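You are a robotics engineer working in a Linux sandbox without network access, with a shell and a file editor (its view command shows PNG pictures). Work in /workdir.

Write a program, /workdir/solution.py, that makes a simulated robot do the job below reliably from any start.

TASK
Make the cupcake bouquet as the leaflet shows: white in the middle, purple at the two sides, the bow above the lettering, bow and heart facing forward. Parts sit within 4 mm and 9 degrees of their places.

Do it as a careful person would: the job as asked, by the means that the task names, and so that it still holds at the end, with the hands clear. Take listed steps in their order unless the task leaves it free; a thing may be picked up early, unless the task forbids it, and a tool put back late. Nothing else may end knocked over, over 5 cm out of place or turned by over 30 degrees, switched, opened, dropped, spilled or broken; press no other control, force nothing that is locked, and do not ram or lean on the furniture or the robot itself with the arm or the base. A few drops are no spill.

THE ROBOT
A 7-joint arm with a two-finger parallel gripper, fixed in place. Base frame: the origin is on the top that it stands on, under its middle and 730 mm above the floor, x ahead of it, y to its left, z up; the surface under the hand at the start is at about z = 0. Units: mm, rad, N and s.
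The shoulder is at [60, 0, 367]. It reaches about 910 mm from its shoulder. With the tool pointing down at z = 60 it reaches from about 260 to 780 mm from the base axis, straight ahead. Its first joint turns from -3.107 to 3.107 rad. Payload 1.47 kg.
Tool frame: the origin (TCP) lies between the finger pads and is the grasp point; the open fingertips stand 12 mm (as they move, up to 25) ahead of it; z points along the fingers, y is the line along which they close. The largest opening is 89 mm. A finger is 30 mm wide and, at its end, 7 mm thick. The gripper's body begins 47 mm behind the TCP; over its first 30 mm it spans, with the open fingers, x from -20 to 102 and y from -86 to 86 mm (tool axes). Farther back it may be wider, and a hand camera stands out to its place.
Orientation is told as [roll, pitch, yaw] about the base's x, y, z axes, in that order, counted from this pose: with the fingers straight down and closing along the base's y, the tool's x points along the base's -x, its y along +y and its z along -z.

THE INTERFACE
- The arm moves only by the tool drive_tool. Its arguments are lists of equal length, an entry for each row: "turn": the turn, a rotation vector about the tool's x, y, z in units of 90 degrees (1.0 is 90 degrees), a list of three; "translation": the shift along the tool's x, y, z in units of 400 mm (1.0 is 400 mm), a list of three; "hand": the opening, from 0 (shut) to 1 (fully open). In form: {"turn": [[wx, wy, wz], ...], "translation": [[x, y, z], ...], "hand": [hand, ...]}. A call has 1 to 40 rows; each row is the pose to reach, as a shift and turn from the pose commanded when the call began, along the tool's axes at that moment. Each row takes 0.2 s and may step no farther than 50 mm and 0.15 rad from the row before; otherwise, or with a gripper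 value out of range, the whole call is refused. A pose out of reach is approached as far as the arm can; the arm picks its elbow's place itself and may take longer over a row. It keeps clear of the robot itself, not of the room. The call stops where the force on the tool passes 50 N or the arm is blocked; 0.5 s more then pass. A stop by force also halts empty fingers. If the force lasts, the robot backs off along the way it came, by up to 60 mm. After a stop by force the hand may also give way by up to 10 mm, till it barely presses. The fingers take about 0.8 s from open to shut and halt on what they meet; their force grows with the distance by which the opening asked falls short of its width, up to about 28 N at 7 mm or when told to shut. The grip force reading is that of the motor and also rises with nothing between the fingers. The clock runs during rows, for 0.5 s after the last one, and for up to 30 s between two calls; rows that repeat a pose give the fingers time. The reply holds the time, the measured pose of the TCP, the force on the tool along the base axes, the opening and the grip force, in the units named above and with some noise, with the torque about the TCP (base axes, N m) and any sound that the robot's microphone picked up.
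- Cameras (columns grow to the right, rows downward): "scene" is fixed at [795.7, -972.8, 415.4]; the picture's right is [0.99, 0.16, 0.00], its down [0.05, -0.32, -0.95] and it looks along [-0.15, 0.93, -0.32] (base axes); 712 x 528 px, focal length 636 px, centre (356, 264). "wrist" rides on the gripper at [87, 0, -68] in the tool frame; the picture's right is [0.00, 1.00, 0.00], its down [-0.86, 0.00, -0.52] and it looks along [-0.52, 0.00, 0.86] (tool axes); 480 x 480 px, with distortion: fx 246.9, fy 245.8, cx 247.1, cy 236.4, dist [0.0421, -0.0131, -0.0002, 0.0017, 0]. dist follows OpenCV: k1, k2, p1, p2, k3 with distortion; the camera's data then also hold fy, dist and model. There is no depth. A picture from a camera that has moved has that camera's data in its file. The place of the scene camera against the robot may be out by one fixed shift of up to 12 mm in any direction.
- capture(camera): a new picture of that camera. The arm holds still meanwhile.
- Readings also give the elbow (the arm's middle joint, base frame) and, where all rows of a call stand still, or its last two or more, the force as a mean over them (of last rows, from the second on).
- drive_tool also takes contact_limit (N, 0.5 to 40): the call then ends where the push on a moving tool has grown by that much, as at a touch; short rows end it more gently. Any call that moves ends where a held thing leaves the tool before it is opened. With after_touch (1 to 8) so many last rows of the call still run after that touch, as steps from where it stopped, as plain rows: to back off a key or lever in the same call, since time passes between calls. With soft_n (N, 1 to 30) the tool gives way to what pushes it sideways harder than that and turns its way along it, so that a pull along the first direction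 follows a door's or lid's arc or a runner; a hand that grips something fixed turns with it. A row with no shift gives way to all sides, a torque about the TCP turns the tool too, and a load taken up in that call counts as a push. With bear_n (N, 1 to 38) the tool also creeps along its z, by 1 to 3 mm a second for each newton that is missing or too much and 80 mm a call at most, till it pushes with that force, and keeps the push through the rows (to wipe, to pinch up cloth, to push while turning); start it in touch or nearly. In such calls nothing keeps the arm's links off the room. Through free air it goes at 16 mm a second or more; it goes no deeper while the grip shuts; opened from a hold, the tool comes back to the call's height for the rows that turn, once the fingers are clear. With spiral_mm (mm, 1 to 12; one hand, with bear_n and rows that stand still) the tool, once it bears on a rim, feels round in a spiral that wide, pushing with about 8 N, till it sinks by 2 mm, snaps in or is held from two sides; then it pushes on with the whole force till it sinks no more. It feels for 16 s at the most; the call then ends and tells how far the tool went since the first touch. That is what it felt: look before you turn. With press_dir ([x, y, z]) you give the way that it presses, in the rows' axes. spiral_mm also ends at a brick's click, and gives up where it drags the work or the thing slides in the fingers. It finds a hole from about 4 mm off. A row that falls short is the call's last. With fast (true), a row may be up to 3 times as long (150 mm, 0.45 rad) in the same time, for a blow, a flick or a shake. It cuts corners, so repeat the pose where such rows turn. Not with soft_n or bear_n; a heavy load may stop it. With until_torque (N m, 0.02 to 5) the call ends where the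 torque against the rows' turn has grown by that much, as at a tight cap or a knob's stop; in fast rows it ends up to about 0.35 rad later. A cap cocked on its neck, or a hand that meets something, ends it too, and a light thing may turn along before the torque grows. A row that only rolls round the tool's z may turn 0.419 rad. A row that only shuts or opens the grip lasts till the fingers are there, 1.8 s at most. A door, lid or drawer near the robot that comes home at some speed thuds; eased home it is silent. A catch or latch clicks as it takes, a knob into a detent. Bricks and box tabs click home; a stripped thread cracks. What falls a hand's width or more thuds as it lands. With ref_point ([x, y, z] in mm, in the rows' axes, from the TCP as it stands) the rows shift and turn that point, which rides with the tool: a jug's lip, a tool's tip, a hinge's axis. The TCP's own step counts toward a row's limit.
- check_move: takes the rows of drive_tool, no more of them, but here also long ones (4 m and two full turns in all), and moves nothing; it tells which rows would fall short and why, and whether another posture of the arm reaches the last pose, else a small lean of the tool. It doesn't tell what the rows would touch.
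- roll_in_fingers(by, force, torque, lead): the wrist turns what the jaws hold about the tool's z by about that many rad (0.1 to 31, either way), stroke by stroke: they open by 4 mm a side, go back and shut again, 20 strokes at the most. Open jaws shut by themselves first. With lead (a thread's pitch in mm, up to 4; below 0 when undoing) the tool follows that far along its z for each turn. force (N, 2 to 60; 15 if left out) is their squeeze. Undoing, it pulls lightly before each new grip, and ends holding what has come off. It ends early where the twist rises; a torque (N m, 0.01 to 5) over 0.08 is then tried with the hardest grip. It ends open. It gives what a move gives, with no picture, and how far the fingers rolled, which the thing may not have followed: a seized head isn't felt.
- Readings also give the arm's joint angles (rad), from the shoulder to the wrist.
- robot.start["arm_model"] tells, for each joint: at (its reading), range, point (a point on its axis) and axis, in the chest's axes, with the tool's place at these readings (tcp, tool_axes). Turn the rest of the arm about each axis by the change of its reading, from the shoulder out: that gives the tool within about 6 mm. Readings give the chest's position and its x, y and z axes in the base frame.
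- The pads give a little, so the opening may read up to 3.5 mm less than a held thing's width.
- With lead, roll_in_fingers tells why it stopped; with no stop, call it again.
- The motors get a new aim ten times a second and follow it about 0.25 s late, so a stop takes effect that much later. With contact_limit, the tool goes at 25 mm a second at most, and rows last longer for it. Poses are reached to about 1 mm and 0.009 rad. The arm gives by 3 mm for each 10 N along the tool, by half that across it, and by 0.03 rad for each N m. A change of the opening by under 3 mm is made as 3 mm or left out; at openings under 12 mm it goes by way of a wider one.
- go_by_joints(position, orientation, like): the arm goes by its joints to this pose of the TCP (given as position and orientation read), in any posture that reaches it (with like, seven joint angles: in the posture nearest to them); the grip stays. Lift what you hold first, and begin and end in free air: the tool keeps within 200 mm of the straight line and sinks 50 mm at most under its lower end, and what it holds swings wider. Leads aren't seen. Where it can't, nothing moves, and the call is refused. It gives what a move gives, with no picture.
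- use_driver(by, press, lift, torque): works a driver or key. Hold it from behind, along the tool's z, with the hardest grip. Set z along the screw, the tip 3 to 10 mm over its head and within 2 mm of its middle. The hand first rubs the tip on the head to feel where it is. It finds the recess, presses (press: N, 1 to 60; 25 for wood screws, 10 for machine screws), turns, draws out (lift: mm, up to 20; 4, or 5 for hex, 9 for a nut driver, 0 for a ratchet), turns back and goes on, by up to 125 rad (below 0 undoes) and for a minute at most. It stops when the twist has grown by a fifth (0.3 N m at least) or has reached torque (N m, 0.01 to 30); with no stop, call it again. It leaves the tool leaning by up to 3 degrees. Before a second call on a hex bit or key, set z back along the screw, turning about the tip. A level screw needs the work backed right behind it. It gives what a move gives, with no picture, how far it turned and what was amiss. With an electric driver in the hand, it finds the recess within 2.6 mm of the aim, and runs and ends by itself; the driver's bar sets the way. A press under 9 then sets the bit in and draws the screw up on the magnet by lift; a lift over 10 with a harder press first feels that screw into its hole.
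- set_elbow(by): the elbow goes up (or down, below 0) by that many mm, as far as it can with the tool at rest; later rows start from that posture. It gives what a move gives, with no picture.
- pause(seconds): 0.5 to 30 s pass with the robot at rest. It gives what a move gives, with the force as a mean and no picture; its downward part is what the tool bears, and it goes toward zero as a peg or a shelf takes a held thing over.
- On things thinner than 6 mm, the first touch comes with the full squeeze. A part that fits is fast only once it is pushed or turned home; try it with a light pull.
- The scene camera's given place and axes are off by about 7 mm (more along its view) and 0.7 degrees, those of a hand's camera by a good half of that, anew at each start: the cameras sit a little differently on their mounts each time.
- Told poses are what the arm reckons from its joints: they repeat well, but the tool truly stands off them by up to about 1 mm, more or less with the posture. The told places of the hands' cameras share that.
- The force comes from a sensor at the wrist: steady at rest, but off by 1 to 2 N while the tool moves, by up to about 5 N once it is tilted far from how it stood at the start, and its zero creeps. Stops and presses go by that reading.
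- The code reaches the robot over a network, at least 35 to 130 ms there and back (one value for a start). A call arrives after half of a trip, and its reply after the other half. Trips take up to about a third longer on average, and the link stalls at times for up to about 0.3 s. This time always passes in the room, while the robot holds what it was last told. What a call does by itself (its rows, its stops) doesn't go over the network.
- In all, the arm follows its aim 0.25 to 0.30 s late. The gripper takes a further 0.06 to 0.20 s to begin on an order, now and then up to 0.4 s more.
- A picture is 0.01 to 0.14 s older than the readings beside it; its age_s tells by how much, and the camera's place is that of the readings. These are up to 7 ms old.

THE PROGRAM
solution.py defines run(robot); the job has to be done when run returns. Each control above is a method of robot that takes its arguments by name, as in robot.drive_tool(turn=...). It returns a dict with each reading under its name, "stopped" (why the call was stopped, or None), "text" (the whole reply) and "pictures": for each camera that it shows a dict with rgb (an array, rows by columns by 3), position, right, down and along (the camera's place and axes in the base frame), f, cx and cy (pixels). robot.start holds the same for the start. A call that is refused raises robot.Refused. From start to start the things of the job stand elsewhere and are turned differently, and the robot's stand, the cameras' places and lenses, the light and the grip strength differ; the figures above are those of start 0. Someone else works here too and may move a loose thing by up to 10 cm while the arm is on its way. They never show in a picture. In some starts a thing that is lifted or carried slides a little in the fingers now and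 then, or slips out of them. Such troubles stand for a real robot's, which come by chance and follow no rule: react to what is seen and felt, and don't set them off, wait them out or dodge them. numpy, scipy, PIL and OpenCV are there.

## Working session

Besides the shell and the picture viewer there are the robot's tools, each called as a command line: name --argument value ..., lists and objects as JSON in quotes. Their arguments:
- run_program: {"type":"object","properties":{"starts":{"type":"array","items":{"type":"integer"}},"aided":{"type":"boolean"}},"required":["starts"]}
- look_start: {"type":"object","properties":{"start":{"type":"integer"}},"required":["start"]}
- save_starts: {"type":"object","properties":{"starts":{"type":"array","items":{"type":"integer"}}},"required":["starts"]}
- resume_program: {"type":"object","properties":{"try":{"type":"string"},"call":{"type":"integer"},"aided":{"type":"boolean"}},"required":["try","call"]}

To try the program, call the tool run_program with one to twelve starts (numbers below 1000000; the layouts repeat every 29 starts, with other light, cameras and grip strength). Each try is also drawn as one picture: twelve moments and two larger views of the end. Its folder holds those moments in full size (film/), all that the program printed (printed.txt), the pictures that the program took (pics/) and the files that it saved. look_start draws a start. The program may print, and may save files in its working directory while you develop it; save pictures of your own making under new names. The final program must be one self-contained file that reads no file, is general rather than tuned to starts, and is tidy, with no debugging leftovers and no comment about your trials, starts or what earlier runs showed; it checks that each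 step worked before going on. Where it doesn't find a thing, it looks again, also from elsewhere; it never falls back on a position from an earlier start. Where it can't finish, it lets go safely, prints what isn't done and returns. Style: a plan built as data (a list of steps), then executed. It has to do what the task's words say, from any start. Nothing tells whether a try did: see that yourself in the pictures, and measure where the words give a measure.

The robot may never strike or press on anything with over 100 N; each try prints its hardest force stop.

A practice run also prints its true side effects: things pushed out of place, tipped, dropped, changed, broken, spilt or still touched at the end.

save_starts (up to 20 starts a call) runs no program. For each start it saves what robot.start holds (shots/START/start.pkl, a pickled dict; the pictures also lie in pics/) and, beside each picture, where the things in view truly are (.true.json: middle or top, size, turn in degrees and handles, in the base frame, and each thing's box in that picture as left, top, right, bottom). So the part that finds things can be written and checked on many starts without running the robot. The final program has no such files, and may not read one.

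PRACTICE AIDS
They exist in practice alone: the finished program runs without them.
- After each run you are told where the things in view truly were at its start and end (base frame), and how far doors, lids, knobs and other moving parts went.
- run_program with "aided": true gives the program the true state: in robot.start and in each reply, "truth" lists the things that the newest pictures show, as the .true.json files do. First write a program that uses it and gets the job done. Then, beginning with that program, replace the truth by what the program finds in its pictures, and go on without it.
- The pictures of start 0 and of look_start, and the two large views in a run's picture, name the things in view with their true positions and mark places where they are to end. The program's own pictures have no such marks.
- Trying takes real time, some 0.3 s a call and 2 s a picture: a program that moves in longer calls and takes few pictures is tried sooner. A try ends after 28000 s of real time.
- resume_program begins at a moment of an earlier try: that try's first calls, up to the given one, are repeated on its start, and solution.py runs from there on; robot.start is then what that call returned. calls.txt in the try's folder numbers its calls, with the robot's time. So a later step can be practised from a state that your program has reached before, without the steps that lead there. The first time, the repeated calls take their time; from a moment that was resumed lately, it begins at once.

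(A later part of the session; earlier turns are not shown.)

```bash
cd /workdir; ls; wc -l src/*.py; ls runs | tail -15; tail -n 60 runs/058_start150/dev.txt | cut -c1-220
```

```text
dev
mont.py
pics
runs
shots
solution.py
src
start0
v
   92 src/10_geometry.py
  109 src/20_kinematics.py
  156 src/30_shapes.py
  304 src/40_vision.py
  200 src/50_search.py
  156 src/55_plan.py
  167 src/60_arm.py
  155 src/70_grips.py
  583 src/80_job.py
 1922 total
057_start116
057_start117
057_start118
058_start114
058_start141
058_start142
058_start143
058_start144
058_start146
058_start147
058_start148
058_start150
058_start153
058_start154
058_start155
c332 p105 sight [<pink cupcake [ 343.2 -114.9   27.7] t0.2> [V V]] -> 0.65 (0.4s)
   held 0.53 42.9 3.3 [0.1  0.14 0.11] [-0.04  1.37  0.  ] 
c338 p106 measure_held [] -> V (0.4s)
c338 p106 take [<pink cupcake [ 343.2 -114.9   27.7] t0.2> <functools._lru_cache_wrapper object at 0x7f2531d3d6f0>] -> None (1.3s)
   held 0.53 42.9 3.9 [0.1  0.14 0.11] [-0.04  1.55  0.01] 
c341 p107 measure_held [] -> V (0.4s)
   pot 0.44 [-0.18 -0.12  0.26  0.01  0.    0.1 ]
c341 p107 locate_seat [pink cupcake@front right [V]] -> T[ 318.6 -219.   103.4] (0.1s)
   held 0.43 42.9 3.3 [0.41 0.05 0.43] [-0.    2.55 -0.01] 
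c343 p108 measure_held [] -> V (0.4s)
   pot 0.42 [-0.09 -0.28  0.17  0.01  0.01  0.11]
c343 p108 locate_seat [pink cupcake@front right [V V]] -> T[ 318.7 -218.9  103.3] (0.1s)
   held 0.62 42.9 3.1 [0.16 0.01 0.16] [-0.    2.66 -0.01] 
c346 p109 measure_held [] -> V (0.4s)
c348 p109 insert [pink cupcake@front right] -> True (1.4s)
   seat pink cupcake front right 1 score 0.75 tilt 2.8 3.2 [-0.66  0.28  1.42] 
c349 p110 check_seat [pink cupcake@front right [V]] -> None (0.0s)
c349 p110 attempt [pink cupcake@front right] -> None (3.2s)
   grip cost 5.9 w 48 open 64 lean 15 [-1.54  0.05  0.11  2.69  0.02  0.69 -0.03]
c353 p111 sight [<white cupcake [ 101.2 -251.    32.2] t0.1> [V]] -> 0.72 (0.1s)
c353 p111 approach [<white cupcake [ 101.2 -251.    32.2] t0.1> <functools._lru_cache_wrapper object at 0x7f2531d3d590>] -> [[5.91 [0 48 [0] 29 90 [[0 12] [0 8]] [52 43.30]] T[ 1.  -3.8 43.7] 64 [-1.54  0.05  0.11  2.69 
c356 p112 sight [<white cupcake [ 101.2 -248.8   30.6] t0.0> [V V]] -> 0.63 (0.1s)
   held 0.70 43.9 2.3 [ 0.16 -0.28  0.17] [ 0.14 -3.45 -0.02] 
c363 p113 measure_held [] -> V (0.3s)
c363 p113 take [<white cupcake [ 101.2 -248.8   30.6] t0.0> <functools._lru_cache_wrapper object at 0x7f2531d3d590>] -> None (0.7s)
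   held 0.68 43.7 1.7 [ 0.14 -0.08  0.15] [ 0.09 -0.28 -0.01] 
c366 p114 measure_held [] -> V (0.4s)
   pot 0.46 [-0.16  0.13  0.07  0.   -0.   -0.17]
c366 p114 locate_seat [white cupcake@middle [V]] -> T[ 356.2 -275.5  121.1] (0.1s)
   held 0.49 43.7 1.3 [ 0.26 -0.06  0.27] [ 0.07  0.09 -0.01] 
c368 p115 measure_held [] -> V (0.4s)
   pot 0.36 [-0.23 -0.    0.03  0.    0.   -0.25]
c368 p115 locate_seat [white cupcake@middle [V V]] -> T[ 356.3 -275.2  121. ] (0.1s)
   held 0.53 43.7 1.5 [0.07 0.31 0.07] [ 0.05 -0.27 -0.01] 
c371 p116 measure_held [] -> V (0.4s)
c373 p116 insert [white cupcake@middle] -> True (1.5s)
   seat white cupcake middle 1 score 0.61 tilt 2.3 2.3 [-0.27 -0.07 -0.58] 
c374 p117 check_seat [white cupcake@middle [V]] -> None (0.0s)
c374 p117 attempt [white cupcake@middle] -> None (2.6s)
   grip cost 1.4 w 12 open 28 lean -15 [-0.45  0.93  0.11  1.08  0.04  0.87 -0.43]
c377 p118 sight [<heart [ 784.7 -255.2  128. ] t0.0> [V]] -> 0.91 (0.1s)
c377 p118 approach [<heart [ 784.7 -255.2  128. ] t0.0> <functools._lru_cache_wrapper object at 0x7f2531d3d170>] -> [[1.38 [0 12 [0 180] 117 90 [[0 13] [0 6]] [15 0]] T[  3.1   0.  128.5] 28 [-0.45  0.93  0.11  1.08  0.0
c380 p119 sight [<heart [ 784.9 -255.2  127.9] t0.0> [V V]] -> 0.87 (0.2s)
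   held 0.00 12.0 25.5 [0. 0. 0.] [-0.  0. -0.] 
c386 p120 measure_held [] -> V (0.0s)
c386 p120 take [<heart [ 784.9 -255.2  127.9] t0.0> <functools._lru_cache_wrapper object at 0x7f2531d3d170>] -> None (0.4s)
387 STOP execute/attempt/insert/hover_over/go_to_work/go/travel/<genexpr>/swing the held thing left the tool; the commanded pose is now the measured one None [-1.1, -2.2, -5.7]
   held 0.00 0.0 20.7 [0. 0. 0.] [-0.  0.  0.] 
c388 p121 measure_held [] RAISED Lost('the heart is not where it was')
c388 p121 insert [heart@back] RAISED Lost('the heart is not where it was')
c388 p121 attempt [heart@back] RAISED Lost('the heart is not where it was')
c396 p124 update [[V V V] None] -> None (0.9s)
     [<pot [ 355.9 -275.6   80.5] t0.2> <rack [ 641.1 -218.1    7.7] t0.0> <leaflet [ 125.1 -616.4  130. ] t0.0>] <bow [ 710.1 -255.1   87.1] t1.1> <heart [ 673.4 -360.     7.6] t89.8>  []
c396 p124 find_missing [[ 722.02 -331.42  275.68]] -> None (1.1s)
c396 p124 attempt [heart@back] RAISED Trouble('no heart can be gripped')
c396 p124 attempt [heart@back] RAISED Trouble('no heart can be gripped')
c396 p124 attempt [heart@back] RAISED Trouble('no heart can be gripped')
c396 p124 attempt [heart@back] RAISED Trouble('no heart can be gripped')
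c396 p124 attempt [heart@back] RAISED Trouble('no heart can be gripped')
real 927 cpu 96 calls 398 pics 125
```

```bash
cd /workdir; cat src/80_job.py
```

```text
# ---------------------------------------------------------------- doing the job

ATTEMPTS = 6
REGRIPS = 6, 100, 100  # the cost of setting a part down and taking it again, time after time
TOUCH = {kind: dict(contact_limit=3) if kind in CUPCAKES else dict(contact_limit=8, soft_n=1.8) for kind in HOLDS}

Choice = namedtuple('Choice', 'cost thing useful')


def camera_at(eye, sight, up):
    return pose(eye, axes_along(sight, np.cross(sight, up)))


def sweep(start, shift):
    """Camera poses that cover the table: along an inner ring and back along an outer one."""
    rings = [(480, 470, -26, np.linspace(-100, 80, 5)), (490, 550, 11, np.linspace(75, -105, 7))]
    cameras = []
    for radius, height, lean, azimuths in rings:
        for azimuth in azimuths[::-1] if start > 0 else azimuths:
            outward = about(2, (azimuth + shift) * DEG) @ X
            sight = outward * math.sin(lean * DEG) - Z * math.cos(lean * DEG)
            cameras.append(camera_at(SHOULDER * X + radius * outward + height * Z, sight, outward))
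    return cameras


def stand(thing, views, others, reach):
    """A part fitted as standing quite upright, with its score."""
    axes = axes_along(Z, thing.pose[:3, 0] + 1e-3 * X)
    start, spread = Thing(thing.kind, pose(thing.middle - thing.kind.middle, axes)), UPRIGHT.copy()
    if not on_pot(thing):
        low, high = FLOORS[thing.kind]
        start.pose[2, 3], spread[2] = np.clip(start.pose[2, 3], low, high), 0.15 + (high - low) / 6
    return best_fit([start], views, others, spread, reach)


def refit(thing, views, others):
    """A loose part as close views show it, with its score. Nearly upright is taken for quite upright."""
    fits = [best_fit([thing], views, others, LOOSE / 2, reach) for reach in (3, 6)]
    if thing.tilt < 25 * DEG:
        fits += [stand(thing, views, others, reach) for reach in (3, 6)]
    if max(score for _, score in fits) < SURE:
        fits.append(settle(thing.kind, thing.middle, views, others, lowest(thing) - 10 if on_pot(thing) else 0))
    seen, score = max(fits, key=lambda pair: pair[1])
    if seen.kind is CUP and seen.tilt > 25 * DEG:  # its bowl has the same outline either way up
        flipped = Thing(CUP, seen.pose @ pose(2 * CUP.middle, about(0, math.pi)))
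        seen, score = best_fit([seen, flipped], views, others, LOOSE / 2, 3)
    if seen.tilt < (6 if seen.kind is CUP or on_pot(seen) else 19) * DEG:
        seen, _ = stand(seen, views, others, 4)
    return seen, score


class Held:
    """A part in the fingers: its pose in the tool's frame, its shape as the pads squeeze it, and where it was."""

    def __init__(self, origin, hold, at, opening):
        self.origin, self.kind, self.hold, self.pose = origin, origin.kind, hold, at
        self.squeeze = inv(at) @ np.diag([1, 1 if self.kind in PICKS else opening / hold.width, 1, 1]) @ at

    def thing(self, tool, seated=False):
        parts = [part.moved(self.squeeze) for part in (as_seated(self.kind) if seated else self.kind).parts]
        return Thing(Kind(self.kind.name, parts, self.kind.middle[2]), tool @ self.pose)

    def seen_in(self, view, seated):
        """The part as a view shows it, and the score of that.

        It counts as having slid or swivelled only if that shows plainly, which it does least along the line of sight.
        """
        def tried(shift, pitch, spread, reach):
            guess = Thing(start.kind, frame @ pose(shift * X, about(1, pitch)) @ inv(frame) @ start.pose)
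            return best_fit([guess], [view], [], spread, reach, frame)

        def merit(found):
            return found[1] - min(0.4 * apart(found[0].pose, start.pose)[1], 0.12)

        start = self.thing(view.tool, seated)
        frame = pose(start.middle, axes_along(start.middle - view.eye, view.tool[:3, 0]))
        steady = tried(0, 0, (1, 0.4, 0.05, 0.005, 0.04, 0.005), 4)
        pitches = (0,) if steady[1] > 0.7 else (-0.9, -0.6, -0.3, -0.12, 0, 0.12, 0.3, 0.6, 0.9)
        slid, score = max((tried(shift, pitch, (3, 0.4, 4, 0.005, 0.12 if pitch else 0.03, 0.005), 6)
                           for shift in (-6, 0, 6) for pitch in pitches), key=merit)
        slid.pose = pose(-1.3 * frame[:3, 2]) @ slid.pose  # rounded edges make a part look a little farther off
        across, _, along = apply(inv(frame), slid.middle)
        way = math.hypot(across, (0.3 if seated else 0.6) * along, 15 * apart(slid.pose, start.pose)[1])
        return (slid, score) if way > 3 and merit((slid, score)) > 1.12 * merit(steady) else steady

    def gauge(self, view):
        """Finds how a pick has slid and swivelled from where its stick and its head end, seen against the rack."""
        def moved(x):
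            return pivot @ turn(1, x[0] / 100) @ inv(pivot) @ self.pose @ pose(x[1] * Z)

        def misfit(x):
            tops = [view.project(apply(view.tool @ moved(x), part.points))[:, 1].min() for part in self.kind.parts]
            return norm(np.r_[pixels[ends.argmax(1), 1] - (tops[0], min(tops[1:])), 0.3 * x[1]]) ** 2

        pivot = pose(apply(self.pose, self.kind.middle))
        pixels = view.project(apply(view.tool, np.linspace((-120, 0, 60), (60, 0, 60), 300)))
        colours = sample(view.rgb, pixels)
        head, stick, wood = (likeness(colours, name) for name in (self.kind.parts[1].colour, 'white', 'wood'))
        before = np.r_[np.zeros(9), np.ones(8) / 8]
        ends = np.array([np.convolve(inner, before, 'same') * np.convolve(outer, before[::-1], 'same')
                         for inner, outer in ((stick, wood), (head, stick))])
        print('   gauge', ends.max(1), minimize(misfit, np.zeros(2)).x, file=_LOG)
        if ends.max(1).min() > 0.4:
            self.pose = moved(minimize(misfit, np.zeros(2)).x)

    def balls(self):
        return np.array([np.r_[apply(self.pose, z * Z), radius] for z, radius in BULK[self.kind]])


class Job:
    def __init__(self, robot):
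        self.robot, self.arm, self.table = robot, Arm(robot), Table()
        self.mount = inv(self.arm.tool) @ camera_pose(robot.start['pictures']['wrist'])
        self.lens = self.held = self.lost = None
        self.sweep_shifts = itertools.cycle((0, 15, -12, 8, -6))  # in degrees: each sweep looks from elsewhere
        self.work, self.failed = self.arm.tool, []  # tool poses: the latest aim, and those that led to trouble
        self.pot_stayed = False  # it seemed to have moved during this step, but close views denied that

    # looking

    def picture(self):
        return self.robot.capture(camera='wrist')['pictures']['wrist']

    def view(self, picture):
        view = View(picture, self.lens, self.arm.opening)
        return view.without([self.held.thing(view.tool)]) if self.held else view

    def look(self):
        return self.view(self.picture())

    def sweep_pictures(self):
        start, shift = bearing(self.arm.tool[:3, 3]), next(self.sweep_shifts)
        self.stand_back()
        pictures = []
        for posture in postures(np.array(sweep(start, shift)) @ inv(self.mount), samples=181):
            with contextlib.suppress(NoWay):
                self.go(posture)
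                pictures.append(self.picture())
        return pictures

    def views_of(self, point, distance, slant, count):
        """Views of a point from several sides, each from the handiest pose that is clear."""
        views = []
        for side in around(count) + bearing(point) + math.pi:
            sights = [about(2, side + turned) @ about(1, math.pi - slant * share * DEG) @ Z
                      for turned in (0, -0.5, 0.5) for share in (1, 0.4, -0.4)]
            tools = np.array([camera_at(point - sight * (distance + back), sight, about(2, side + math.pi + roll) @ X)
                              for back in (0, 50, 120) for sight in sights for roll in around(12)]) @ inv(self.mount)
            q = postures(tools)
            tools, q = tools[np.isfinite(q[:, 0])], q[np.isfinite(q[:, 0])]
            astray = norm((tools @ self.mount)[:, :3, 3] - point + sights[0] * distance, axis=1)
            cost = awkwardness(q) + astray / 40 + tools[:, :2, 0] @ sights[0][:2]
            cost[clearance(*robot_balls(q, self.hand()), self.table.things()) < 30] = np.inf
            if np.isfinite(cost).any():
                with contextlib.suppress(NoWay):
                    self.go(q[cost.argmin()])
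                    views.append(self.look())
        return views

    def begin(self):
        """Finds everything on the table and calibrates the camera, on the fingers and then on the pot."""
        table = self.table
        self.arm.slide(pose(Z * max(400 - self.arm.tool[2, 3], 0)) @ self.arm.tool, pace=40)
        pictures = [self.robot.start['pictures']['wrist']] + self.sweep_pictures()
        self.lens = lens_from_fingers(pictures, self.mount)
        views = [self.view(picture) for picture in pictures]
        table.update(views)
        if not table.pot:
            self.find_missing()
        views += self.inspect_pot()
        agreeing = [view for view in views
                    if view.shows(table.pot.middle) and table.pot_stands_at(table.pot.pose, [view])]
        table.pot = fit(table.pot, agreeing, table.around_pot(), FLAT, 6, calibrate=True)
        table.refine(table.loose + [table.rack], views)
        self.find_missing()

    def find_missing(self, near=None):
        """Looks again, first around a place and then over the whole table, until nothing is missing."""
        held = self.held.kind if self.held else None
        if not held and self.arm.opening < 50:
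            self.stand_back()
            self.arm.grip(FULL_OPENING)  # shut fingers hide the middle of the picture
        if near is not None:
            self.table.update(self.views_of(np.r_[near[:2], 40], 380, 20, 3), held)
        for _ in range(2):
            if self.table.missing(held):
                self.table.update([self.view(picture) for picture in self.sweep_pictures()], held)

    def inspect_pot(self):
        """Places the pot from close views, and gives those views."""
        table = self.table
        for _ in range(3):
            if not table.pot:
                break
            views = self.views_of(table.pot.middle + 25 * Z, 200 if table.done else 170, 24, 3)
            table.update_pot(views)
            table.update_pot(views[-1:])
            views = [view for view in views if not table.gone(table.pot, [view], table.things(but=table.pot))]
            pot = fit(Thing(table.bouquet(), table.pot.pose), views, table.around_pot(), FLAT, 5)
            if len(views) > 1 and all(table.pot_stands_at(pot.pose, [view]) for view in views):
                table.pot.pose = pot.pose
                return views
            if not views:
                self.find_missing(table.pot.middle)
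        raise Trouble('the pot was not found')

    # moving

    def hand(self):
        """Balls that fill the hand and what it holds."""
        balls = hand_balls(self.arm.opening)
        return np.r_[balls, self.held.balls()] if self.held else balls

    def go(self, posture):
        for _ in range(4):
            if self.arm.travel(posture, self.hand(), self.table.things()):
                return
            if not self.held:
                break
            self.measure_held()
        raise Trouble('the arm was stopped on its way')

    def go_to_work(self, hover, tool):
        """Goes to the posture from which a tool pose is reached."""
        self.work = tool
        self.go(hover)

    def stand_back(self):
        self.go(postures([neutral(bearing(self.arm.tool[:3, 3]))])[0])

    def withdraw(self, direction, distance):
        """Goes straight away, carrying on after stops that a sliding part causes."""
        goal = pose(direction * distance) @ self.arm.tool
        for _ in range(3):
            if self.arm.slide(goal, pace=12) < 5 or not self.arm.stopped:
                return

    # taking a part

    def choose(self, things, targets):
        """The thing that is easiest to bring to one of the target poses, with the grips that would do.

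        Things close to the pot go first, before the bouquet grows over them.
        """
        def effort(choice):
            return choice.cost - 20 * (norm((choice.thing.middle - self.table.pot.middle)[:2]) < 160)

        obstacles = self.table.things(but=things[0] if on_pot(things[0]) else None)
        useful = functools.cache(functools.partial(useful_grips, things[0].kind, targets, obstacles, self.failed))
        choices = [Choice(grip.cost, thing, useful) for thing in things if (grip := self.grip_for(thing, useful))]
        return min(choices, key=effort, default=Choice(np.inf, None, useful))

    def grip_for(self, thing, useful):
        return best_grip(thing, useful, self.mount[:3, 3], self.table.things(but=thing), self.failed)

    def sight(self, thing, views):
        """Brings the pose of a loose part up to date from close views."""
        others = self.table.things(but=thing)
        seen, score = refit(thing, views, others)
        if score < LIKELY or self.table.gone(seen, views[-1:], others):
            self.table.forget(thing)
            raise Lost(thing.kind, thing.middle)
        across = thing.pose[:3, 0]
        if thing.kind in PICKS:
            across = seen.pose[:3, 0] * math.copysign(1, seen.pose[:3, 0] @ across)
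        thing.pose = pose(seen.pose[:3, 3], axes_along(seen.axis, across))  # of all that look alike, the least turned
        return score

    def approach(self, thing, useful):
        """Brings the open hand over a part, looks at it and its neighbours, and gives the grip and the views."""
        table, views = self.table, []
        if thing.tilt > 12 * DEG:
            views = self.views_of(thing.middle, 190, 30, 3)
            self.sight(thing, views)
        for _ in range(3):
            grip = self.grip_for(thing, useful)
            if not grip:
                break
            print('   grip', f'cost {grip.cost:.1f} w {grip.hold.width} open {grip.opening} lean {math.asin(-grip.tool[2, 0]) / DEG:.0f}', grip.posture, file=_LOG)
            self.arm.grip(grip.opening)
            self.go_to_work(grip.posture, thing.pose @ grip.tool)
            views.append(self.look())
            self.sight(thing, views)
            nearby = [other for other in table.loose + [table.rack]
                      if other and other is not thing and norm(other.middle - thing.middle) < 130 + other.kind.radius]
            for other in nearby:
                if table.gone(other, views[-1:], table.things(but=other)):
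                    table.forget(other)
                    raise Lost(other.kind, other.middle)
            (cost,), _ = taking_costs(thing, grip.tool[None], grip.opening, self.mount[:3, 3], table.things(but=thing))
            distance, angle = apart(self.arm.tool, thing.pose @ grip.tool @ pose(-HOVER * Z))
            if cost < np.inf and distance < 20 and angle < 12 * DEG:
                return grip, views
        raise Trouble(f'the {thing.kind.name} cannot be gripped')

    def close_on(self, thing, grip, views):
        """Feels the way down around a part, centres on it by a last look and shuts the fingers."""
        arm = self.arm
        arm.slide(thing.pose @ grip.tool @ pose(-45 * Z))
        if arm.slide(thing.pose @ grip.tool, pace=5, contact_limit=5) > 2.5:
            raise Trouble(f'the hand did not get to the {thing.kind.name}')
        self.sight(thing, views + [self.look()])
        distance, angle = apart(arm.tool, thing.pose @ grip.tool)
        if distance > 7 or angle > 10 * DEG:
            raise Trouble(f'the {thing.kind.name} has shifted')
        if distance > 1.2 or angle > 1.5 * DEG:
            arm.slide(thing.pose @ grip.tool, pace=3, contact_limit=5)
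        for opening in grip.hold.squeeze:
            arm.grip(opening)
        arm.await_steady_grip()
        if abs(arm.opening - grip.hold.width + 1) > 4 and thing.kind not in CUPCAKES:
            raise Trouble(f'the fingers missed the {thing.kind.name}')

    def take(self, thing, useful):
        arm = self.arm
        grip, views = self.approach(thing, useful)
        try:
            self.close_on(thing, grip, views)
        except Trouble:
            arm.grip(grip.opening)
            self.withdraw(-arm.tool[:3, 2], HOVER)
            raise
        self.table.forget(thing)
        off_centre = (inv(arm.tool) @ thing.pose @ grip.tool)[:3, 3] * (1, 0, 1)
        self.held = Held(thing, grip.hold, pose(off_centre) @ inv(grip.tool), arm.opening)
        for stroke in lifts(thing, arm.tool, hand_balls(arm.opening), self.table.things()):
            print('   lift NOTE', stroke, file=_LOG) if stroke[:2].any() else 0
            self.withdraw(unit(stroke), norm(stroke))
        self.measure_held()

    def measure_held(self, seated=False):
        """Sees how the part sits in the fingers, and gives the view, in which it is then masked out.

        A pick shows too little of itself for that, so it is only felt to be there.
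        """
        arm, kind = self.arm, self.held.kind
        view = View(self.picture(), self.lens, arm.opening)
        start = self.held.thing(view.tool)
        seen, score = (start, 0) if kind in PICKS else self.held.seen_in(view, seated)
        felt = arm.grip_force > 0.45 and (kind in CUPCAKES or arm.opening > arm.asked + 2)
        print('   held', f'{score:.2f}', self.arm.opening, self.arm.grip_force, (seen.middle - start.middle) @ view.tool[:3, :3], untwist(seen.pose @ inv(start.pose))[3:] @ view.tool[:3, :3] / DEG, 'NOTE' if norm(seen.middle - start.middle) > 2.5 or 0 < score < 0.35 else '', file=_LOG)
        if not felt and (kind not in CUPCAKES or score < FAINT):
            self.held = None
            raise Lost(kind, start.middle)
        if score > FAINT and max(norm(seen.middle - start.middle), apart(seen.pose, start.pose)[0]) > 1:
            self.held.pose = inv(view.tool) @ seen.pose
        return view.without([seen])

    def gauge_pick(self):
        """Measures the held pick over the rack, against whose wood its stick shows, unless its head hides that."""
        pick = self.held.thing(np.eye(4))
        if self.table.rack and angle_between(pick.axis, self.mount[:3, 3] - pick.middle) > 30 * DEG:
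            if self.hover_over(self.table.rack.pose @ pose(block((0, 35), (0, -15), [10]))) is not None:
                self.held.gauge(View(self.picture(), self.lens))

    def fetch(self, step):
        """Takes a part for a step. One that is hard to bring to its place is first set down in a handier way."""
        table, kind = self.table, step.kind
        for regrip in REGRIPS[1:] if kind in PICKS else REGRIPS:
            if not any(thing.kind is kind for thing in table.loose):
                self.find_missing()
            things = [thing for thing in table.loose if thing.kind is kind]
            things = [thing for thing in things if on_pot(thing)] or things
            if not things:
                raise Trouble(f'no {kind.name} was found')
            direct = self.choose(things, [table.seated(step).pose])
            if direct.cost > regrip + 4 and self.set_aside(things, direct.useful, direct.cost - regrip):
                continue
            if not direct.thing:
                break
            return self.take(direct.thing, direct.useful)
        raise Trouble(f'no {kind.name} can be gripped')

    def set_aside(self, things, useful, budget):
        """Puts one of the things where a useful grip can take it, if that is worth it, and tells whether it did."""
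        kind = things[0].kind
        for tilt in SET_DOWN[kind]:
            rests = lying_poses(kind, self.table.free_spot(), tilt)
            rests = [at for at in rests if self.grip_for(Thing(kind, at), useful)] or rests
            choice = self.choose(things, rests)
            if choice.cost < budget:
                self.take(choice.thing, choice.useful)
                self.put_down(rests)
                return True
        return False

    # putting a part in its place

    def locate_seat(self, step, views):
        """Where a step's part has to go as these views see it, which cancels what the arm is off by just here."""
        table = self.table
        others = table.things(but=table.pot)
        pot = fit(table.pot, views, others, (1.5, 1.5, 0.5, 0.002, 0.002, 0.012), 5)
        print('   pot', round(evidence(Thing(table.bouquet(), pot.pose), views[-1:], table.around_pot()), 2), untwist(inv(table.pot.pose) @ pot.pose) / (1, 1, 1, DEG, DEG, DEG), file=_LOG)
        if not table.pot_stands_at(pot.pose, views[-1:]) or apart(pot.pose, table.pot.pose)[0] > 3:
            if not self.pot_stayed:
                raise Lost(POT, table.pot.middle)
            pot = table.pot
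        if step.kind not in CUPCAKES:
            return pot.pose @ seat(step)
        under = Step(1, CUP, step.socket)
        cup = fit(Thing(CUP, pot.pose @ seat(under)), views, table.things(but=under), (1, 1, 0.3, 0.01, 0.01, 0.01), 3)
        return cup.pose @ inv(seat(under)) @ seat(step)

    def hover_over(self, targets):
        """Carries the held part over the handiest of the targets, and gives the pose that it is to take, or None."""
        grip = inv(self.held.pose)
        ends, (costs,), (hovers,) = placings(self.held.kind, grip[None], self.held.hold.width, targets,
                                             self.table.things(), self.failed)
        costs += 0.15 * norm(hovers - self.arm.joints, axis=1)
        if not np.isfinite(costs).any():
            return None
        best = np.nanargmin(costs)
        self.go_to_work(hovers[best], ends[best] @ grip)
        return ends[best]

    def lower_into(self, step, target):
        """Lowers the held part into its place and tells whether it went in.

        A stem that lands on the socket's rim is let slide down the chamfer.
        """
        arm, axis = self.arm, target[:3, 2]

        def height():
            return (arm.tool @ self.held.pose - target)[:3, 3] @ axis

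        arm.slide(target @ inv(self.held.pose), pace=1.8, **TOUCH[step.kind])
        if step.kind not in CUPCAKES and height() > 12:
            self.measure_held()
            arm.bear(-axis, bear_n=5, soft_n=1.2)
            arm.slide(pose(-height() * axis) @ arm.tool, pace=1.8, **TOUCH[step.kind])
        self.measure_held(seated=True)
        if step.kind in PICKS:
            return height() < 12 and self.resists(-self.table.seated(step).pose[:3, 1])
        foot = arm.tool @ self.held.pose
        return height() < 3.5 and apart(foot, target)[0] < 7 and angle_between(foot[:3, 2], axis) < 10 * DEG

    def resists(self, direction):
        """Whether the held pick resists a light push, as it does once its stick is in the socket."""
        home = self.arm.aim
        left = self.arm.slide(pose(9 * direction) @ home, pace=0.6, contact_limit=2)
        print('   tug', 9 - left, bool(self.arm.stopped), file=_LOG)
        self.arm.slide(home)
        return left > 2

    def insert(self, step):
        """Puts the held part in its place, and tells whether it went in."""
        arm = self.arm
        planned = self.table.seated(step).pose
        end = self.hover_over([planned])
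        if end is None:
            self.put_down(None if step.kind in PICKS else [])
            raise Trouble(f'the {step.kind.name} needs another grip')
        spin, depth = inv(planned) @ end, SEAT_DEPTH[step.kind]
        views = [self.measure_held()]
        target = self.locate_seat(step, views) @ spin
        top, across = arm.tool[:3, 3], self.held.pose[1, :3]
        try:
            for x, y, _ in NUDGES @ np.array([np.cross(across, Z), across]):
                if arm.slide(target @ pose((x, y, depth + 12)) @ inv(self.held.pose), pace=5, contact_limit=3) > 5:
                    break
                target = self.locate_seat(step, views + [self.measure_held()]) @ spin
                arm.slide(target @ pose((x, y, depth + 4)) @ inv(self.held.pose), pace=4, contact_limit=3)
                if self.lower_into(step, target @ pose((x, y, 0))):
                    self.release()
                    self.table.done.append(step)
                    return True
                self.withdraw(target[:3, 2], depth + 8 - (arm.tool @ self.held.pose - target)[:3, 3] @ target[:3, 2])
            return False
        finally:
            self.withdraw(target[:3, 2], (top - arm.tool[:3, 3]) @ target[:3, 2])

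    def put_down(self, targets=None):
        """Puts the held part at one of the target poses or back where it stood; failing that, on a free spot."""
        kind, origin = self.held.kind, self.held.origin
        home = [origin.pose] if origin.tilt < 12 * DEG and not on_pot(origin) else []
        spare = [lying_poses(kind, self.table.free_spot(), tilt) for tilt in SET_DOWN[kind]]
        for poses in filter(None, [home if targets is None else targets, *spare]):
            end = self.hover_over(poses)
            if end is not None:
                self.measure_held()
                return self.let_down(end @ inv(self.held.pose))
        raise Trouble(f'the {kind.name} cannot be set down')

    def let_down(self, goal):
        """Lowers the tool towards a pose until the held part touches, and leaves the part there."""
        self.arm.slide(goal, pace=2, **TOUCH[self.held.kind])
        self.table.loose.append(Thing(self.held.kind, self.arm.tool @ self.held.pose))
        self.release()
        self.withdraw(Z, HOVER)

    def release(self):
        self.arm.grip(self.held.hold.width + RELEASE)
        self.held = None

    # checking

    def sits_right(self, step, views):
        wanted = self.table.seated(step)
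        seen, score = best_fit([wanted], views, self.table.things(but=step), LOOSE / 4, 5)
        print('   seat', step.kind.name, step.socket, len(views), f'score {score:.2f} tilt {angle_between(seen.axis, wanted.axis) / DEG:.1f} {apart(seen.pose, wanted.pose)[1] / DEG:.1f}', apply(inv(wanted.pose), seen.middle) - seen.kind.middle, '' if score > LIKELY and in_place(seen, wanted) else 'NOTE', file=_LOG)
        return score > LIKELY and in_place(seen, wanted)

    def check_seat(self, step, views):
        """Makes sure that a step's part sits in its place; if further views deny it, the part is sought anew."""
        if not self.sits_right(step, views) and not self.sits_right(step, self.inspect_pot()):
            self.table.done.remove(step)
            raise Lost(step.kind, self.table.seated(step).middle)

    def review(self):
        views = self.inspect_pot()
        for step in [step for step in self.table.done if step.kind is not CUP]:
            self.check_seat(step, views)

    # working through the plan

    def recover(self):
        """Seeks what was last found to be gone."""
        lost, self.lost = self.lost, None
        self.pot_stayed = False
        if lost and lost.kind is POT:
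            self.inspect_pot()
            self.pot_stayed = norm(self.table.pot.middle - lost.place) < 2
        elif lost:
            self.find_missing(lost.place)

    def attempt(self, step):
        if self.held and self.held.kind is not step.kind:
            self.put_down()
        if not self.held:
            self.fetch(step)
        if not self.insert(step):
            if step.kind in PICKS:
                self.gauge_pick()
            raise Trouble(f'the {step.kind.name} did not go in')
        self.check_seat(step, [self.look()])

    def next_step(self, plan, failures):
        """Stage follows stage; a step that fails waits until the others of its stage have had their turn."""
        def urgency(step):
            return step.stage, bool(self.held) and self.held.kind is not step.kind, failures[step] // 2

        return min((step for step in plan if step not in self.table.done), key=urgency, default=None)

    def execute(self, plan):
        failures = Counter()
        while True:
            step = None
            try:
                self.recover()
                step = self.next_step(plan, failures)
                if not step:
                    return self.review()
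                self.attempt(step)
            except Trouble as trouble:
                self.lost = trouble if isinstance(trouble, Lost) else None
                self.failed.append((self.work, trouble.blame))
                failures[step] += 1
                if failures[step] == ATTEMPTS:
                    raise

    def finish(self):
        """Leaves the hand empty and clear of everything."""
        with contextlib.suppress(Trouble):
            if self.held:
                self.put_down()
        if self.held:
            self.let_down(pose(-lowest(self.held.thing(self.arm.tool)) * Z) @ self.arm.tool)
        with contextlib.suppress(Trouble):
            self.stand_back()


def run(robot):
    job = Job(robot)
    try:
        job.begin()
        job.execute(PLAN)
    except (Trouble, robot.Refused) as trouble:
        left = [f'{step.kind.name} ({step.socket})' for step in PLAN if step not in job.table.done]
        print(f'Stopped because {trouble}. Not done: {", ".join(left) or "the last check"}.')
    job.finish()
```

```bash
cd /workdir; cat src/70_grips.py; cat src/55_plan.py
```

```text
# ---------------------------------------------------------------- choosing grips

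Hold = namedtuple('Hold', [
    'cost',
    'width',  # of the part, between the pads
    'turns',  # of that line from the part's y, in degrees
    'height',  # of that line on the part
    'lean',  # how far the fingers may lean from the part's axis, in degrees
    'spots',  # where the line may meet the pads: off their middle and behind their ends, the best first
    'squeeze'])  # the openings to ask for, one after the other
HOLDS = {
    CUP: [Hold(0, 50, (0,), 28.2, 90, ((0, 6),), (52, 42)),
          Hold(10, 50, (0,), 28.2, 135, ((0, 6), (-10, 5), (10, 5)), (52, 42))],
    HEART: [Hold(0, 12, (0, 180), 117, 90, ((0, 13), (0, 6)), (15, 0)),
            Hold(3, 50, (90, 270), 122, 135, ((0, 10), (0, 4), (-11, 4), (11, 4)), (53, 42))],
    BOW: [Hold(0, 14, (0, 180), 78, 90, ((0, 12), (0, 6)), (17, 0)),
          Hold(3, 55, (90, 270), 78, 135, ((0, 10), (0, 4), (-11, 4), (11, 4)), (58, 47))],
    **{kind: [Hold(0, 48, (0,), 29, 90, ((0, 12), (0, 8)), (52, 43.3)),
              Hold(10, 48, (0,), 29, 135, ((0, 12), (0, 6), (-9, 6), (9, 6)), (52, 43.3))] for kind in CUPCAKES}}
SET_DOWN = {CUP: (0, 50, 90), HEART: (90,), BOW: (90,),  # the tilts, in degrees, at which a part may be set down
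            **{kind: (0, 76, 108) for kind in CUPCAKES}}
HOVER, LIFT = 70.0, 50.0
RELEASE = 9.0  # how much wider than a part the fingers open to let it go
BACK_TO_FRONT = 20  # the cost of turning a pick round; its two faces look alike

Grip = namedtuple('Grip', 'cost hold tool opening posture')  # `tool` is told in the part's frame


def symmetries(kind):
    return turn(2, around(2 if kind in PICKS else 24))


def on_pot(thing):
    return lowest(thing) > 50


def way_out(thing):
    """A part that stands in a socket is drawn out along its axis, any other straight up."""
    return thing.axis if on_pot(thing) and thing.tilt < 40 * DEG else Z


def freeing(thing):
    """The stroke that takes a part out of its socket, or just off the table."""
    socketed = on_pot(thing) or thing.kind not in CUPCAKES and thing.tilt < 12 * DEG
    return way_out(thing) * (SEAT_DEPTH[thing.kind] + 6 if socketed else 8)


def lifts(thing, tool, hand, others):
    """The strokes that free a gripped part and take it up, past whatever overhangs it or the hand."""
    points = np.vstack([part.points[::2] for part in thing.kind.parts])
    centres, radii = np.r_[apply(thing.pose, points), apply(tool, hand[:, :3])], np.r_[0 * points[:, 0], hand[:, 3]]
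    first, straight = freeing(thing), way_out(thing) * LIFT
    ends = np.r_[[straight, -HOVER * tool[:3, 2]], lathe((20, LIFT), (45, LIFT), (45, first[2] + 20), sides=12)]
    tracks = np.r_[np.linspace(first, ends, 6)[1:], [ends + 25 * Z, ends + 50 * Z]]
    gaps = np.minimum(clearance(centres + tracks[:, :, None], radii, others), 9)
    merit = gaps[:5].min(0) + gaps.mean(0) / 2 - norm(ends - straight, axis=1) / 20
    best = np.argmax(merit - 100 * np.isnan(postures(pose(ends) @ tool)[:, 0]))
    return [first, ends[best] - first] if best else [straight]


def lying_poses(kind, place, tilt):
    """Poses in which a part with this tilt just touches the table at a place."""
    things = [resting(kind, np.r_[place, 0], yaw, tilt) for yaw in around(8 if tilt else 1)]
    return [pose(-lowest(thing) * Z) @ thing.pose for thing in things]


def stroke_costs(tools, strokes, hand, things):
    """The cost of working at each tool pose, going there and away straight along the strokes.

    It is infinite where that cannot be done. Also gives the postures at the first stroke's far end.
    """
    costs, hovers = np.full(len(tools), np.inf), np.zeros((len(tools), 7))
    gap = clearance(*hand_at(tools, hand), things)
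    left = np.flatnonzero(gap > 1.5)
    q = postures(tools[left])
    left, q = left[np.isfinite(q[:, 0])], q[np.isfinite(q[:, 0])]
    costs[left] = awkwardness(q)
    for stroke in strokes[::-1]:
        hovers[left] = postures((pose(stroke) @ tools)[left], near=q)
        smooth = np.abs(hovers[left] - q).max(1) < 0.8
        costs[left[~smooth]] = np.inf
        left, q = left[smooth], q[smooth]
        costs[left] += 0.5 * awkwardness(hovers[left])
        for share in (0, 0.15, 0.35, 0.65, 1):
            gap[left] = np.minimum(gap[left], clearance(*robot_balls(q + (hovers[left] - q) * share, hand), things))
    return np.where(gap > 1.2, costs + 15 / np.maximum(gap, 1), np.inf), hovers


def distrust(tools, failed):
    """What tool poses cost for being like those that have led to trouble; too much of it rules them out."""
    costs = np.zeros(len(tools))
    for tool, blame in failed:
        off = tools - tool
        costs += blame * ((norm(off[:, :3, 3], axis=1) < 25) & (norm(off[:, :3, :3], axis=(1, 2)) < 0.5))
    return np.where(costs > 40, np.inf, costs)


def placings(kind, grips, width, targets, things, failed):
    """For each grip, each target pose and each turn that leaves the part looking the same:
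    the part's pose, the cost of putting it there and the posture from which to do so."""
    ends = np.concatenate([target @ symmetries(kind) for target in targets])
    outward = np.repeat([way_out(Thing(kind, target)) for target in targets], len(symmetries(kind)), 0)
    hand = np.r_[hand_balls(width + RELEASE), hand_balls(width - 5)]
    tools = (ends @ grips[:, None]).reshape(-1, 4, 4)
    costs, hovers = stroke_costs(tools, [np.tile(outward * HOVER, (len(grips), 1))], hand, things)
    costs += distrust(tools, failed)
    if kind in PICKS:
        costs[1::2] += BACK_TO_FRONT
    return ends, costs.reshape(len(grips), -1), hovers.reshape(len(grips), -1, 7)


def useful_grips(kind, targets, things, failed, hold):
    """The grips of a hold with which a part can be put at one of the targets, and at what cost."""
    options = [(*spot, turned * DEG, lean * DEG) for spot in hold.spots for turned in hold.turns
               for lean in range(-hold.lean, hold.lean + 1, 15)]
    sides, depths, turns, leans = np.transpose(options)
    grips = (pose(hold.height * Z, about(2, turns) @ DOWN_AXES) @ turn(1, leans)
             @ pose(np.outer(sides, X) + np.outer(depths - fingertip(hold.width - 2), Z)))
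    costs = hold.cost + placings(kind, grips, hold.width, targets, things, failed)[1].min(1)
    blind = leans < -20 * DEG  # the part hides its own foot from the camera
    costs += (leans / 0.6) ** 2 + 0.4 * (depths[0] - depths) + 0.5 * np.abs(sides) + (6 if kind in PICKS else 1) * blind
    return grips[np.isfinite(costs)], costs[np.isfinite(costs)]


def taking_costs(thing, grips, opening, eye, others):
    """The cost of taking a part with each grip, and the posture from which to go in."""
    tools, hand = thing.pose @ grips, hand_balls(opening)
    back = -HOVER * tools[:, :3, 2]
    costs, hovers = stroke_costs(tools, [back, freeing(thing)], hand, others)
    costs[clearance(*hand_at(tools, hand), [thing]) < 1] = np.inf
    sights = tools[:, :3, :3] @ eye + tools[:, :3, 3] + back - thing.middle
    hidden = clearance(thing.middle + sights[:, None] * np.linspace(0.25, 1, 8)[:, None], 8, others) < 0
    return costs + 6 * hidden, hovers


def best_grip(thing, useful, eye, others, failed):
    """The best of the grips that `useful` gives for each hold, unlike the tool poses that have failed; or None."""
    best, least = None, np.inf
    spins = symmetries(thing.kind)[:1 if thing.kind in PICKS else None]
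    for hold in HOLDS[thing.kind]:
        if least < hold.cost + 4 or not len(useful(hold)[0]):
            continue
        grips, later = useful(hold)
        grips = (spins @ grips[:, None]).reshape(-1, 4, 4)
        extra = np.repeat(later, len(spins)) + distrust(thing.pose @ grips, failed)
        for spare, tight in ((16, 0), (8, 3)):
            if least > extra.min() + tight + 1:
                costs, hovers = taking_costs(thing, grips, hold.width + spare, eye, others)
                costs += extra + tight
                i = costs.argmin()
                if costs[i] < least:
                    best, least = Grip(costs[i], hold, grips[i], hold.width + spare, hovers[i]), costs[i]
    return best


# ---------------------------------------------------------------- the plan, in the leaflet's order

Step = namedtuple('Step', 'stage kind socket')

PLAN = [Step(1, CUP, name) for name in ROUND_SOCKETS] + [
    Step(2, PURPLE, 'left'),
    Step(2, PURPLE, 'right'),
    Step(2, PINK, 'back left'),
    Step(2, PINK, 'back right'),
    Step(2, PINK, 'front left'),
    Step(2, PINK, 'front right'),
    Step(2, WHITE, 'middle'),
    Step(3, HEART, 'back'),
    Step(4, BOW, 'front')]

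FOOT_HEIGHT = {CUP: -20, HEART: -22, BOW: -22, WHITE: 3, PINK: 3, PURPLE: 3}  # over the socket's mouth
SEAT_DEPTH = {CUP: 20, HEART: 22, BOW: 22, WHITE: 13, PINK: 13, PURPLE: 13}  # how far a part goes in
NUDGES = [(0, 0), (3.3, 0), (-3.3, 0), (6.6, 0), (-6.6, 0), (0, 2), (0, -2)]  # along the pads, across them
SAG = {BOW: turn(0, 1.7 * DEG), **{kind: pose((0, -2.2, 0.5), about(0, 1.5 * DEG)) for kind in CUPCAKES}}


def seat(step):
    """Where a step's part belongs, in the pot's frame."""
    return SOCKETS[step.socket] @ pose(FOOT_HEIGHT[step.kind] * Z)


def at_rest(step):
    """Where it comes to rest: in a leaning seat with some play, a part settles against the lower wall."""
    return seat(step) @ SAG[step.kind] if step.kind in SAG and step.socket != 'middle' else seat(step)


def in_place(thing, wanted):
    """Whether a part sits within 4 mm and 9 degrees. A pick's head sways by 3 mm more, as its stick has play."""
    sway, turned = (3, apart(thing.pose, wanted.pose)[1]) if thing.kind in PICKS else (0, 0)
    return (norm(thing.middle - wanted.middle) < 4 + sway and angle_between(thing.axis, wanted.axis) < 9 * DEG
            and min(turned, math.pi - turned) < 9 * DEG)


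# ---------------------------------------------------------------- what stands on the table

class Table:
    def __init__(self):
        self.pot = self.rack = self.leaflet = None
        self.pot_gone = True  # if it has been seen, its last place is kept clear of all the same
        self.loose = []
        self.done = []
        self.ground = []  # places where parts have stood, and so where there is table

    def seated(self, step):
        return Thing(as_seated(step.kind), self.pot.pose @ at_rest(step))

    def around_pot(self):
        return [thing for thing in [STAND, self.rack, self.leaflet] + self.loose if thing]

    def things(self, but=None):
        """Everything known, but for one thing or one step's part."""
        seated = [self.seated(step) for step in self.done if step != but and self.pot]
        return [thing for thing in self.around_pot() + [self.pot] + seated if thing and thing is not but]

    def bouquet(self):
        """The pot and all that has been put on it, as one shape."""
        parts = [part.moved(at_rest(step)) for step in self.done for part in as_seated(step.kind).parts]
        return Kind('bouquet', POT.parts + parts, POT.middle[2])

    def missing(self, held=None):
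        wanted = Counter(step.kind for step in PLAN if step not in self.done)
        wanted.update({POT: self.pot_gone, RACK: not self.rack, LEAFLET: not self.leaflet})
        return wanted - Counter([thing.kind for thing in self.loose] + [held])

    @staticmethod
    def gone(thing, views, others):
        """Whether the views plainly show that a thing is no longer where it was."""
        near = [view for view in views if view.shows(thing.middle) and norm(view.eye - thing.middle) < 650]
        colour, area = coverage(thing, near, others)
        return area > 300 and colour < 0.45

    def update(self, views, held=None):
        """Takes in what a set of views from above shows, and seeks what is missing."""
        self.update_pot(views)
        for thing in [thing for thing in self.loose + [self.rack] if thing]:
            seeing = [view for view in views if view.shows(thing.middle)]
            others = self.things(but=thing)
            if len(seeing) > 1 and evidence(thing, seeing, others) < 0.25 or self.gone(thing, views, others):
                self.forget(thing)
        for kind in (CUP, LEAFLET, PURPLE, PINK, HEART, BOW, RACK, WHITE):
            if kind is LEAFLET:
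                self.leaflet = find_leaflet(views, self.things(but=self.leaflet)) or self.leaflet
            elif kind is RACK:
                self.rack = self.rack or find_fixture(RACK, views, self.things())
            else:
                self.loose += find_parts(kind, self.missing(held)[kind], views, self.things())
        for kind in self.missing(held) if self.pot and self.ground else ():
            self.search_pot(kind, [view for view in views if view.shows(self.pot.middle)])
        self.ground = self.ground or [thing.middle[:2] for thing in self.loose]
        if self.rack:
            self.orient_rack()

    def orient_rack(self):
        """The picks stand at the rack's -x end, and face the way that it does."""
        picks = [thing for thing in self.loose if thing.kind in PICKS]
        if picks and all(apply(inv(self.rack.pose), pick.middle)[0] > 50 for pick in picks):
            self.rack.pose = self.rack.pose @ turn(2, math.pi)
        for pick in picks:
            if pick.pose[:3, 0] @ self.rack.pose[:3, 0] < 0:
                pick.pose = pick.pose @ turn(2, math.pi)

    def pot_stands_at(self, at, views):
        """Whether the views show the pot, and on the whole what has been put on it, at this pose."""
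        seated = [Thing(step.kind, at @ at_rest(step)) for step in self.done]
        bare = evidence(Thing(POT, at), views, self.around_pot() + seated)
        return bare + evidence(Thing(self.bouquet(), at), views, self.around_pot()) > 2 * FAINT

    def update_pot(self, views):
        seeing = [view for view in views if not self.pot or view.shows(self.pot.middle)]
        if seeing and not (self.pot and self.pot_stands_at(self.pot.pose, seeing)):
            found = find_fixture(POT, views, self.around_pot(), self.bouquet())
            self.pot = Thing(POT, found.pose) if found else self.pot
        if seeing:
            self.pot_gone = not self.pot or self.gone(self.pot, seeing, self.things(but=self.pot))

    def search_pot(self, kind, views):
        """Seeks a part that has come down on the pot; if that happens to be its place, the step is done."""
        stages = {step.stage for step in PLAN if step.kind is kind}
        vacant = [step for step in PLAN if step not in self.done and step.stage in stages]
        if not vacant or len(views) < 2:
            return
        known = self.things()
        found = [best_fit([self.seated(step._replace(kind=kind)) for step in vacant], views, known, LOOSE, 10)]
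        found += [settle(kind, at[:3, 3], views, known, floor) for floor in (80, 115)
                  for at in candidates(kind, views, known, 3, floor) if norm((at - self.pot.pose)[:2, 3]) < 110]
        thing, score = max(found, key=lambda pair: pair[1])
        print('   on pot NOTE', kind.name, score, apply(inv(self.pot.pose), thing.middle), thing.axis, file=_LOG)
        if score > LIKELY:
            steps = [step for step in vacant if step.kind is kind and in_place(thing, self.seated(step))]
            self.done.append(steps[0]) if steps else self.loose.append(Thing(kind, thing.pose))

    def refine(self, things, views):
        for thing in filter(None, things):
            seeing = [view for view in views if view.shows(thing.middle)]
            nearest = sorted(seeing, key=lambda view: norm(view.eye - thing.middle))[:5]
            thing.pose = fit(thing, nearest, self.things(but=thing), FLAT if thing is self.rack else LOOSE / 3, 4).pose

    def free_spot(self):
        """A place on the table with room around it, within easy reach."""
        places = np.concatenate([np.linspace(a, b, 5) for a, b in itertools.product(self.ground, self.ground)])
        room = np.min([norm(places - thing.middle[:2], axis=1) - thing.kind.radius
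                       for thing in self.things() if thing is not STAND], 0)
        return places[np.argmax(np.minimum(room, 110) - np.abs(norm(places, axis=1) - 520) / 4)]

    def forget(self, thing):
        if thing is self.rack:
            self.rack = None
        else:
            self.loose.remove(thing)
```

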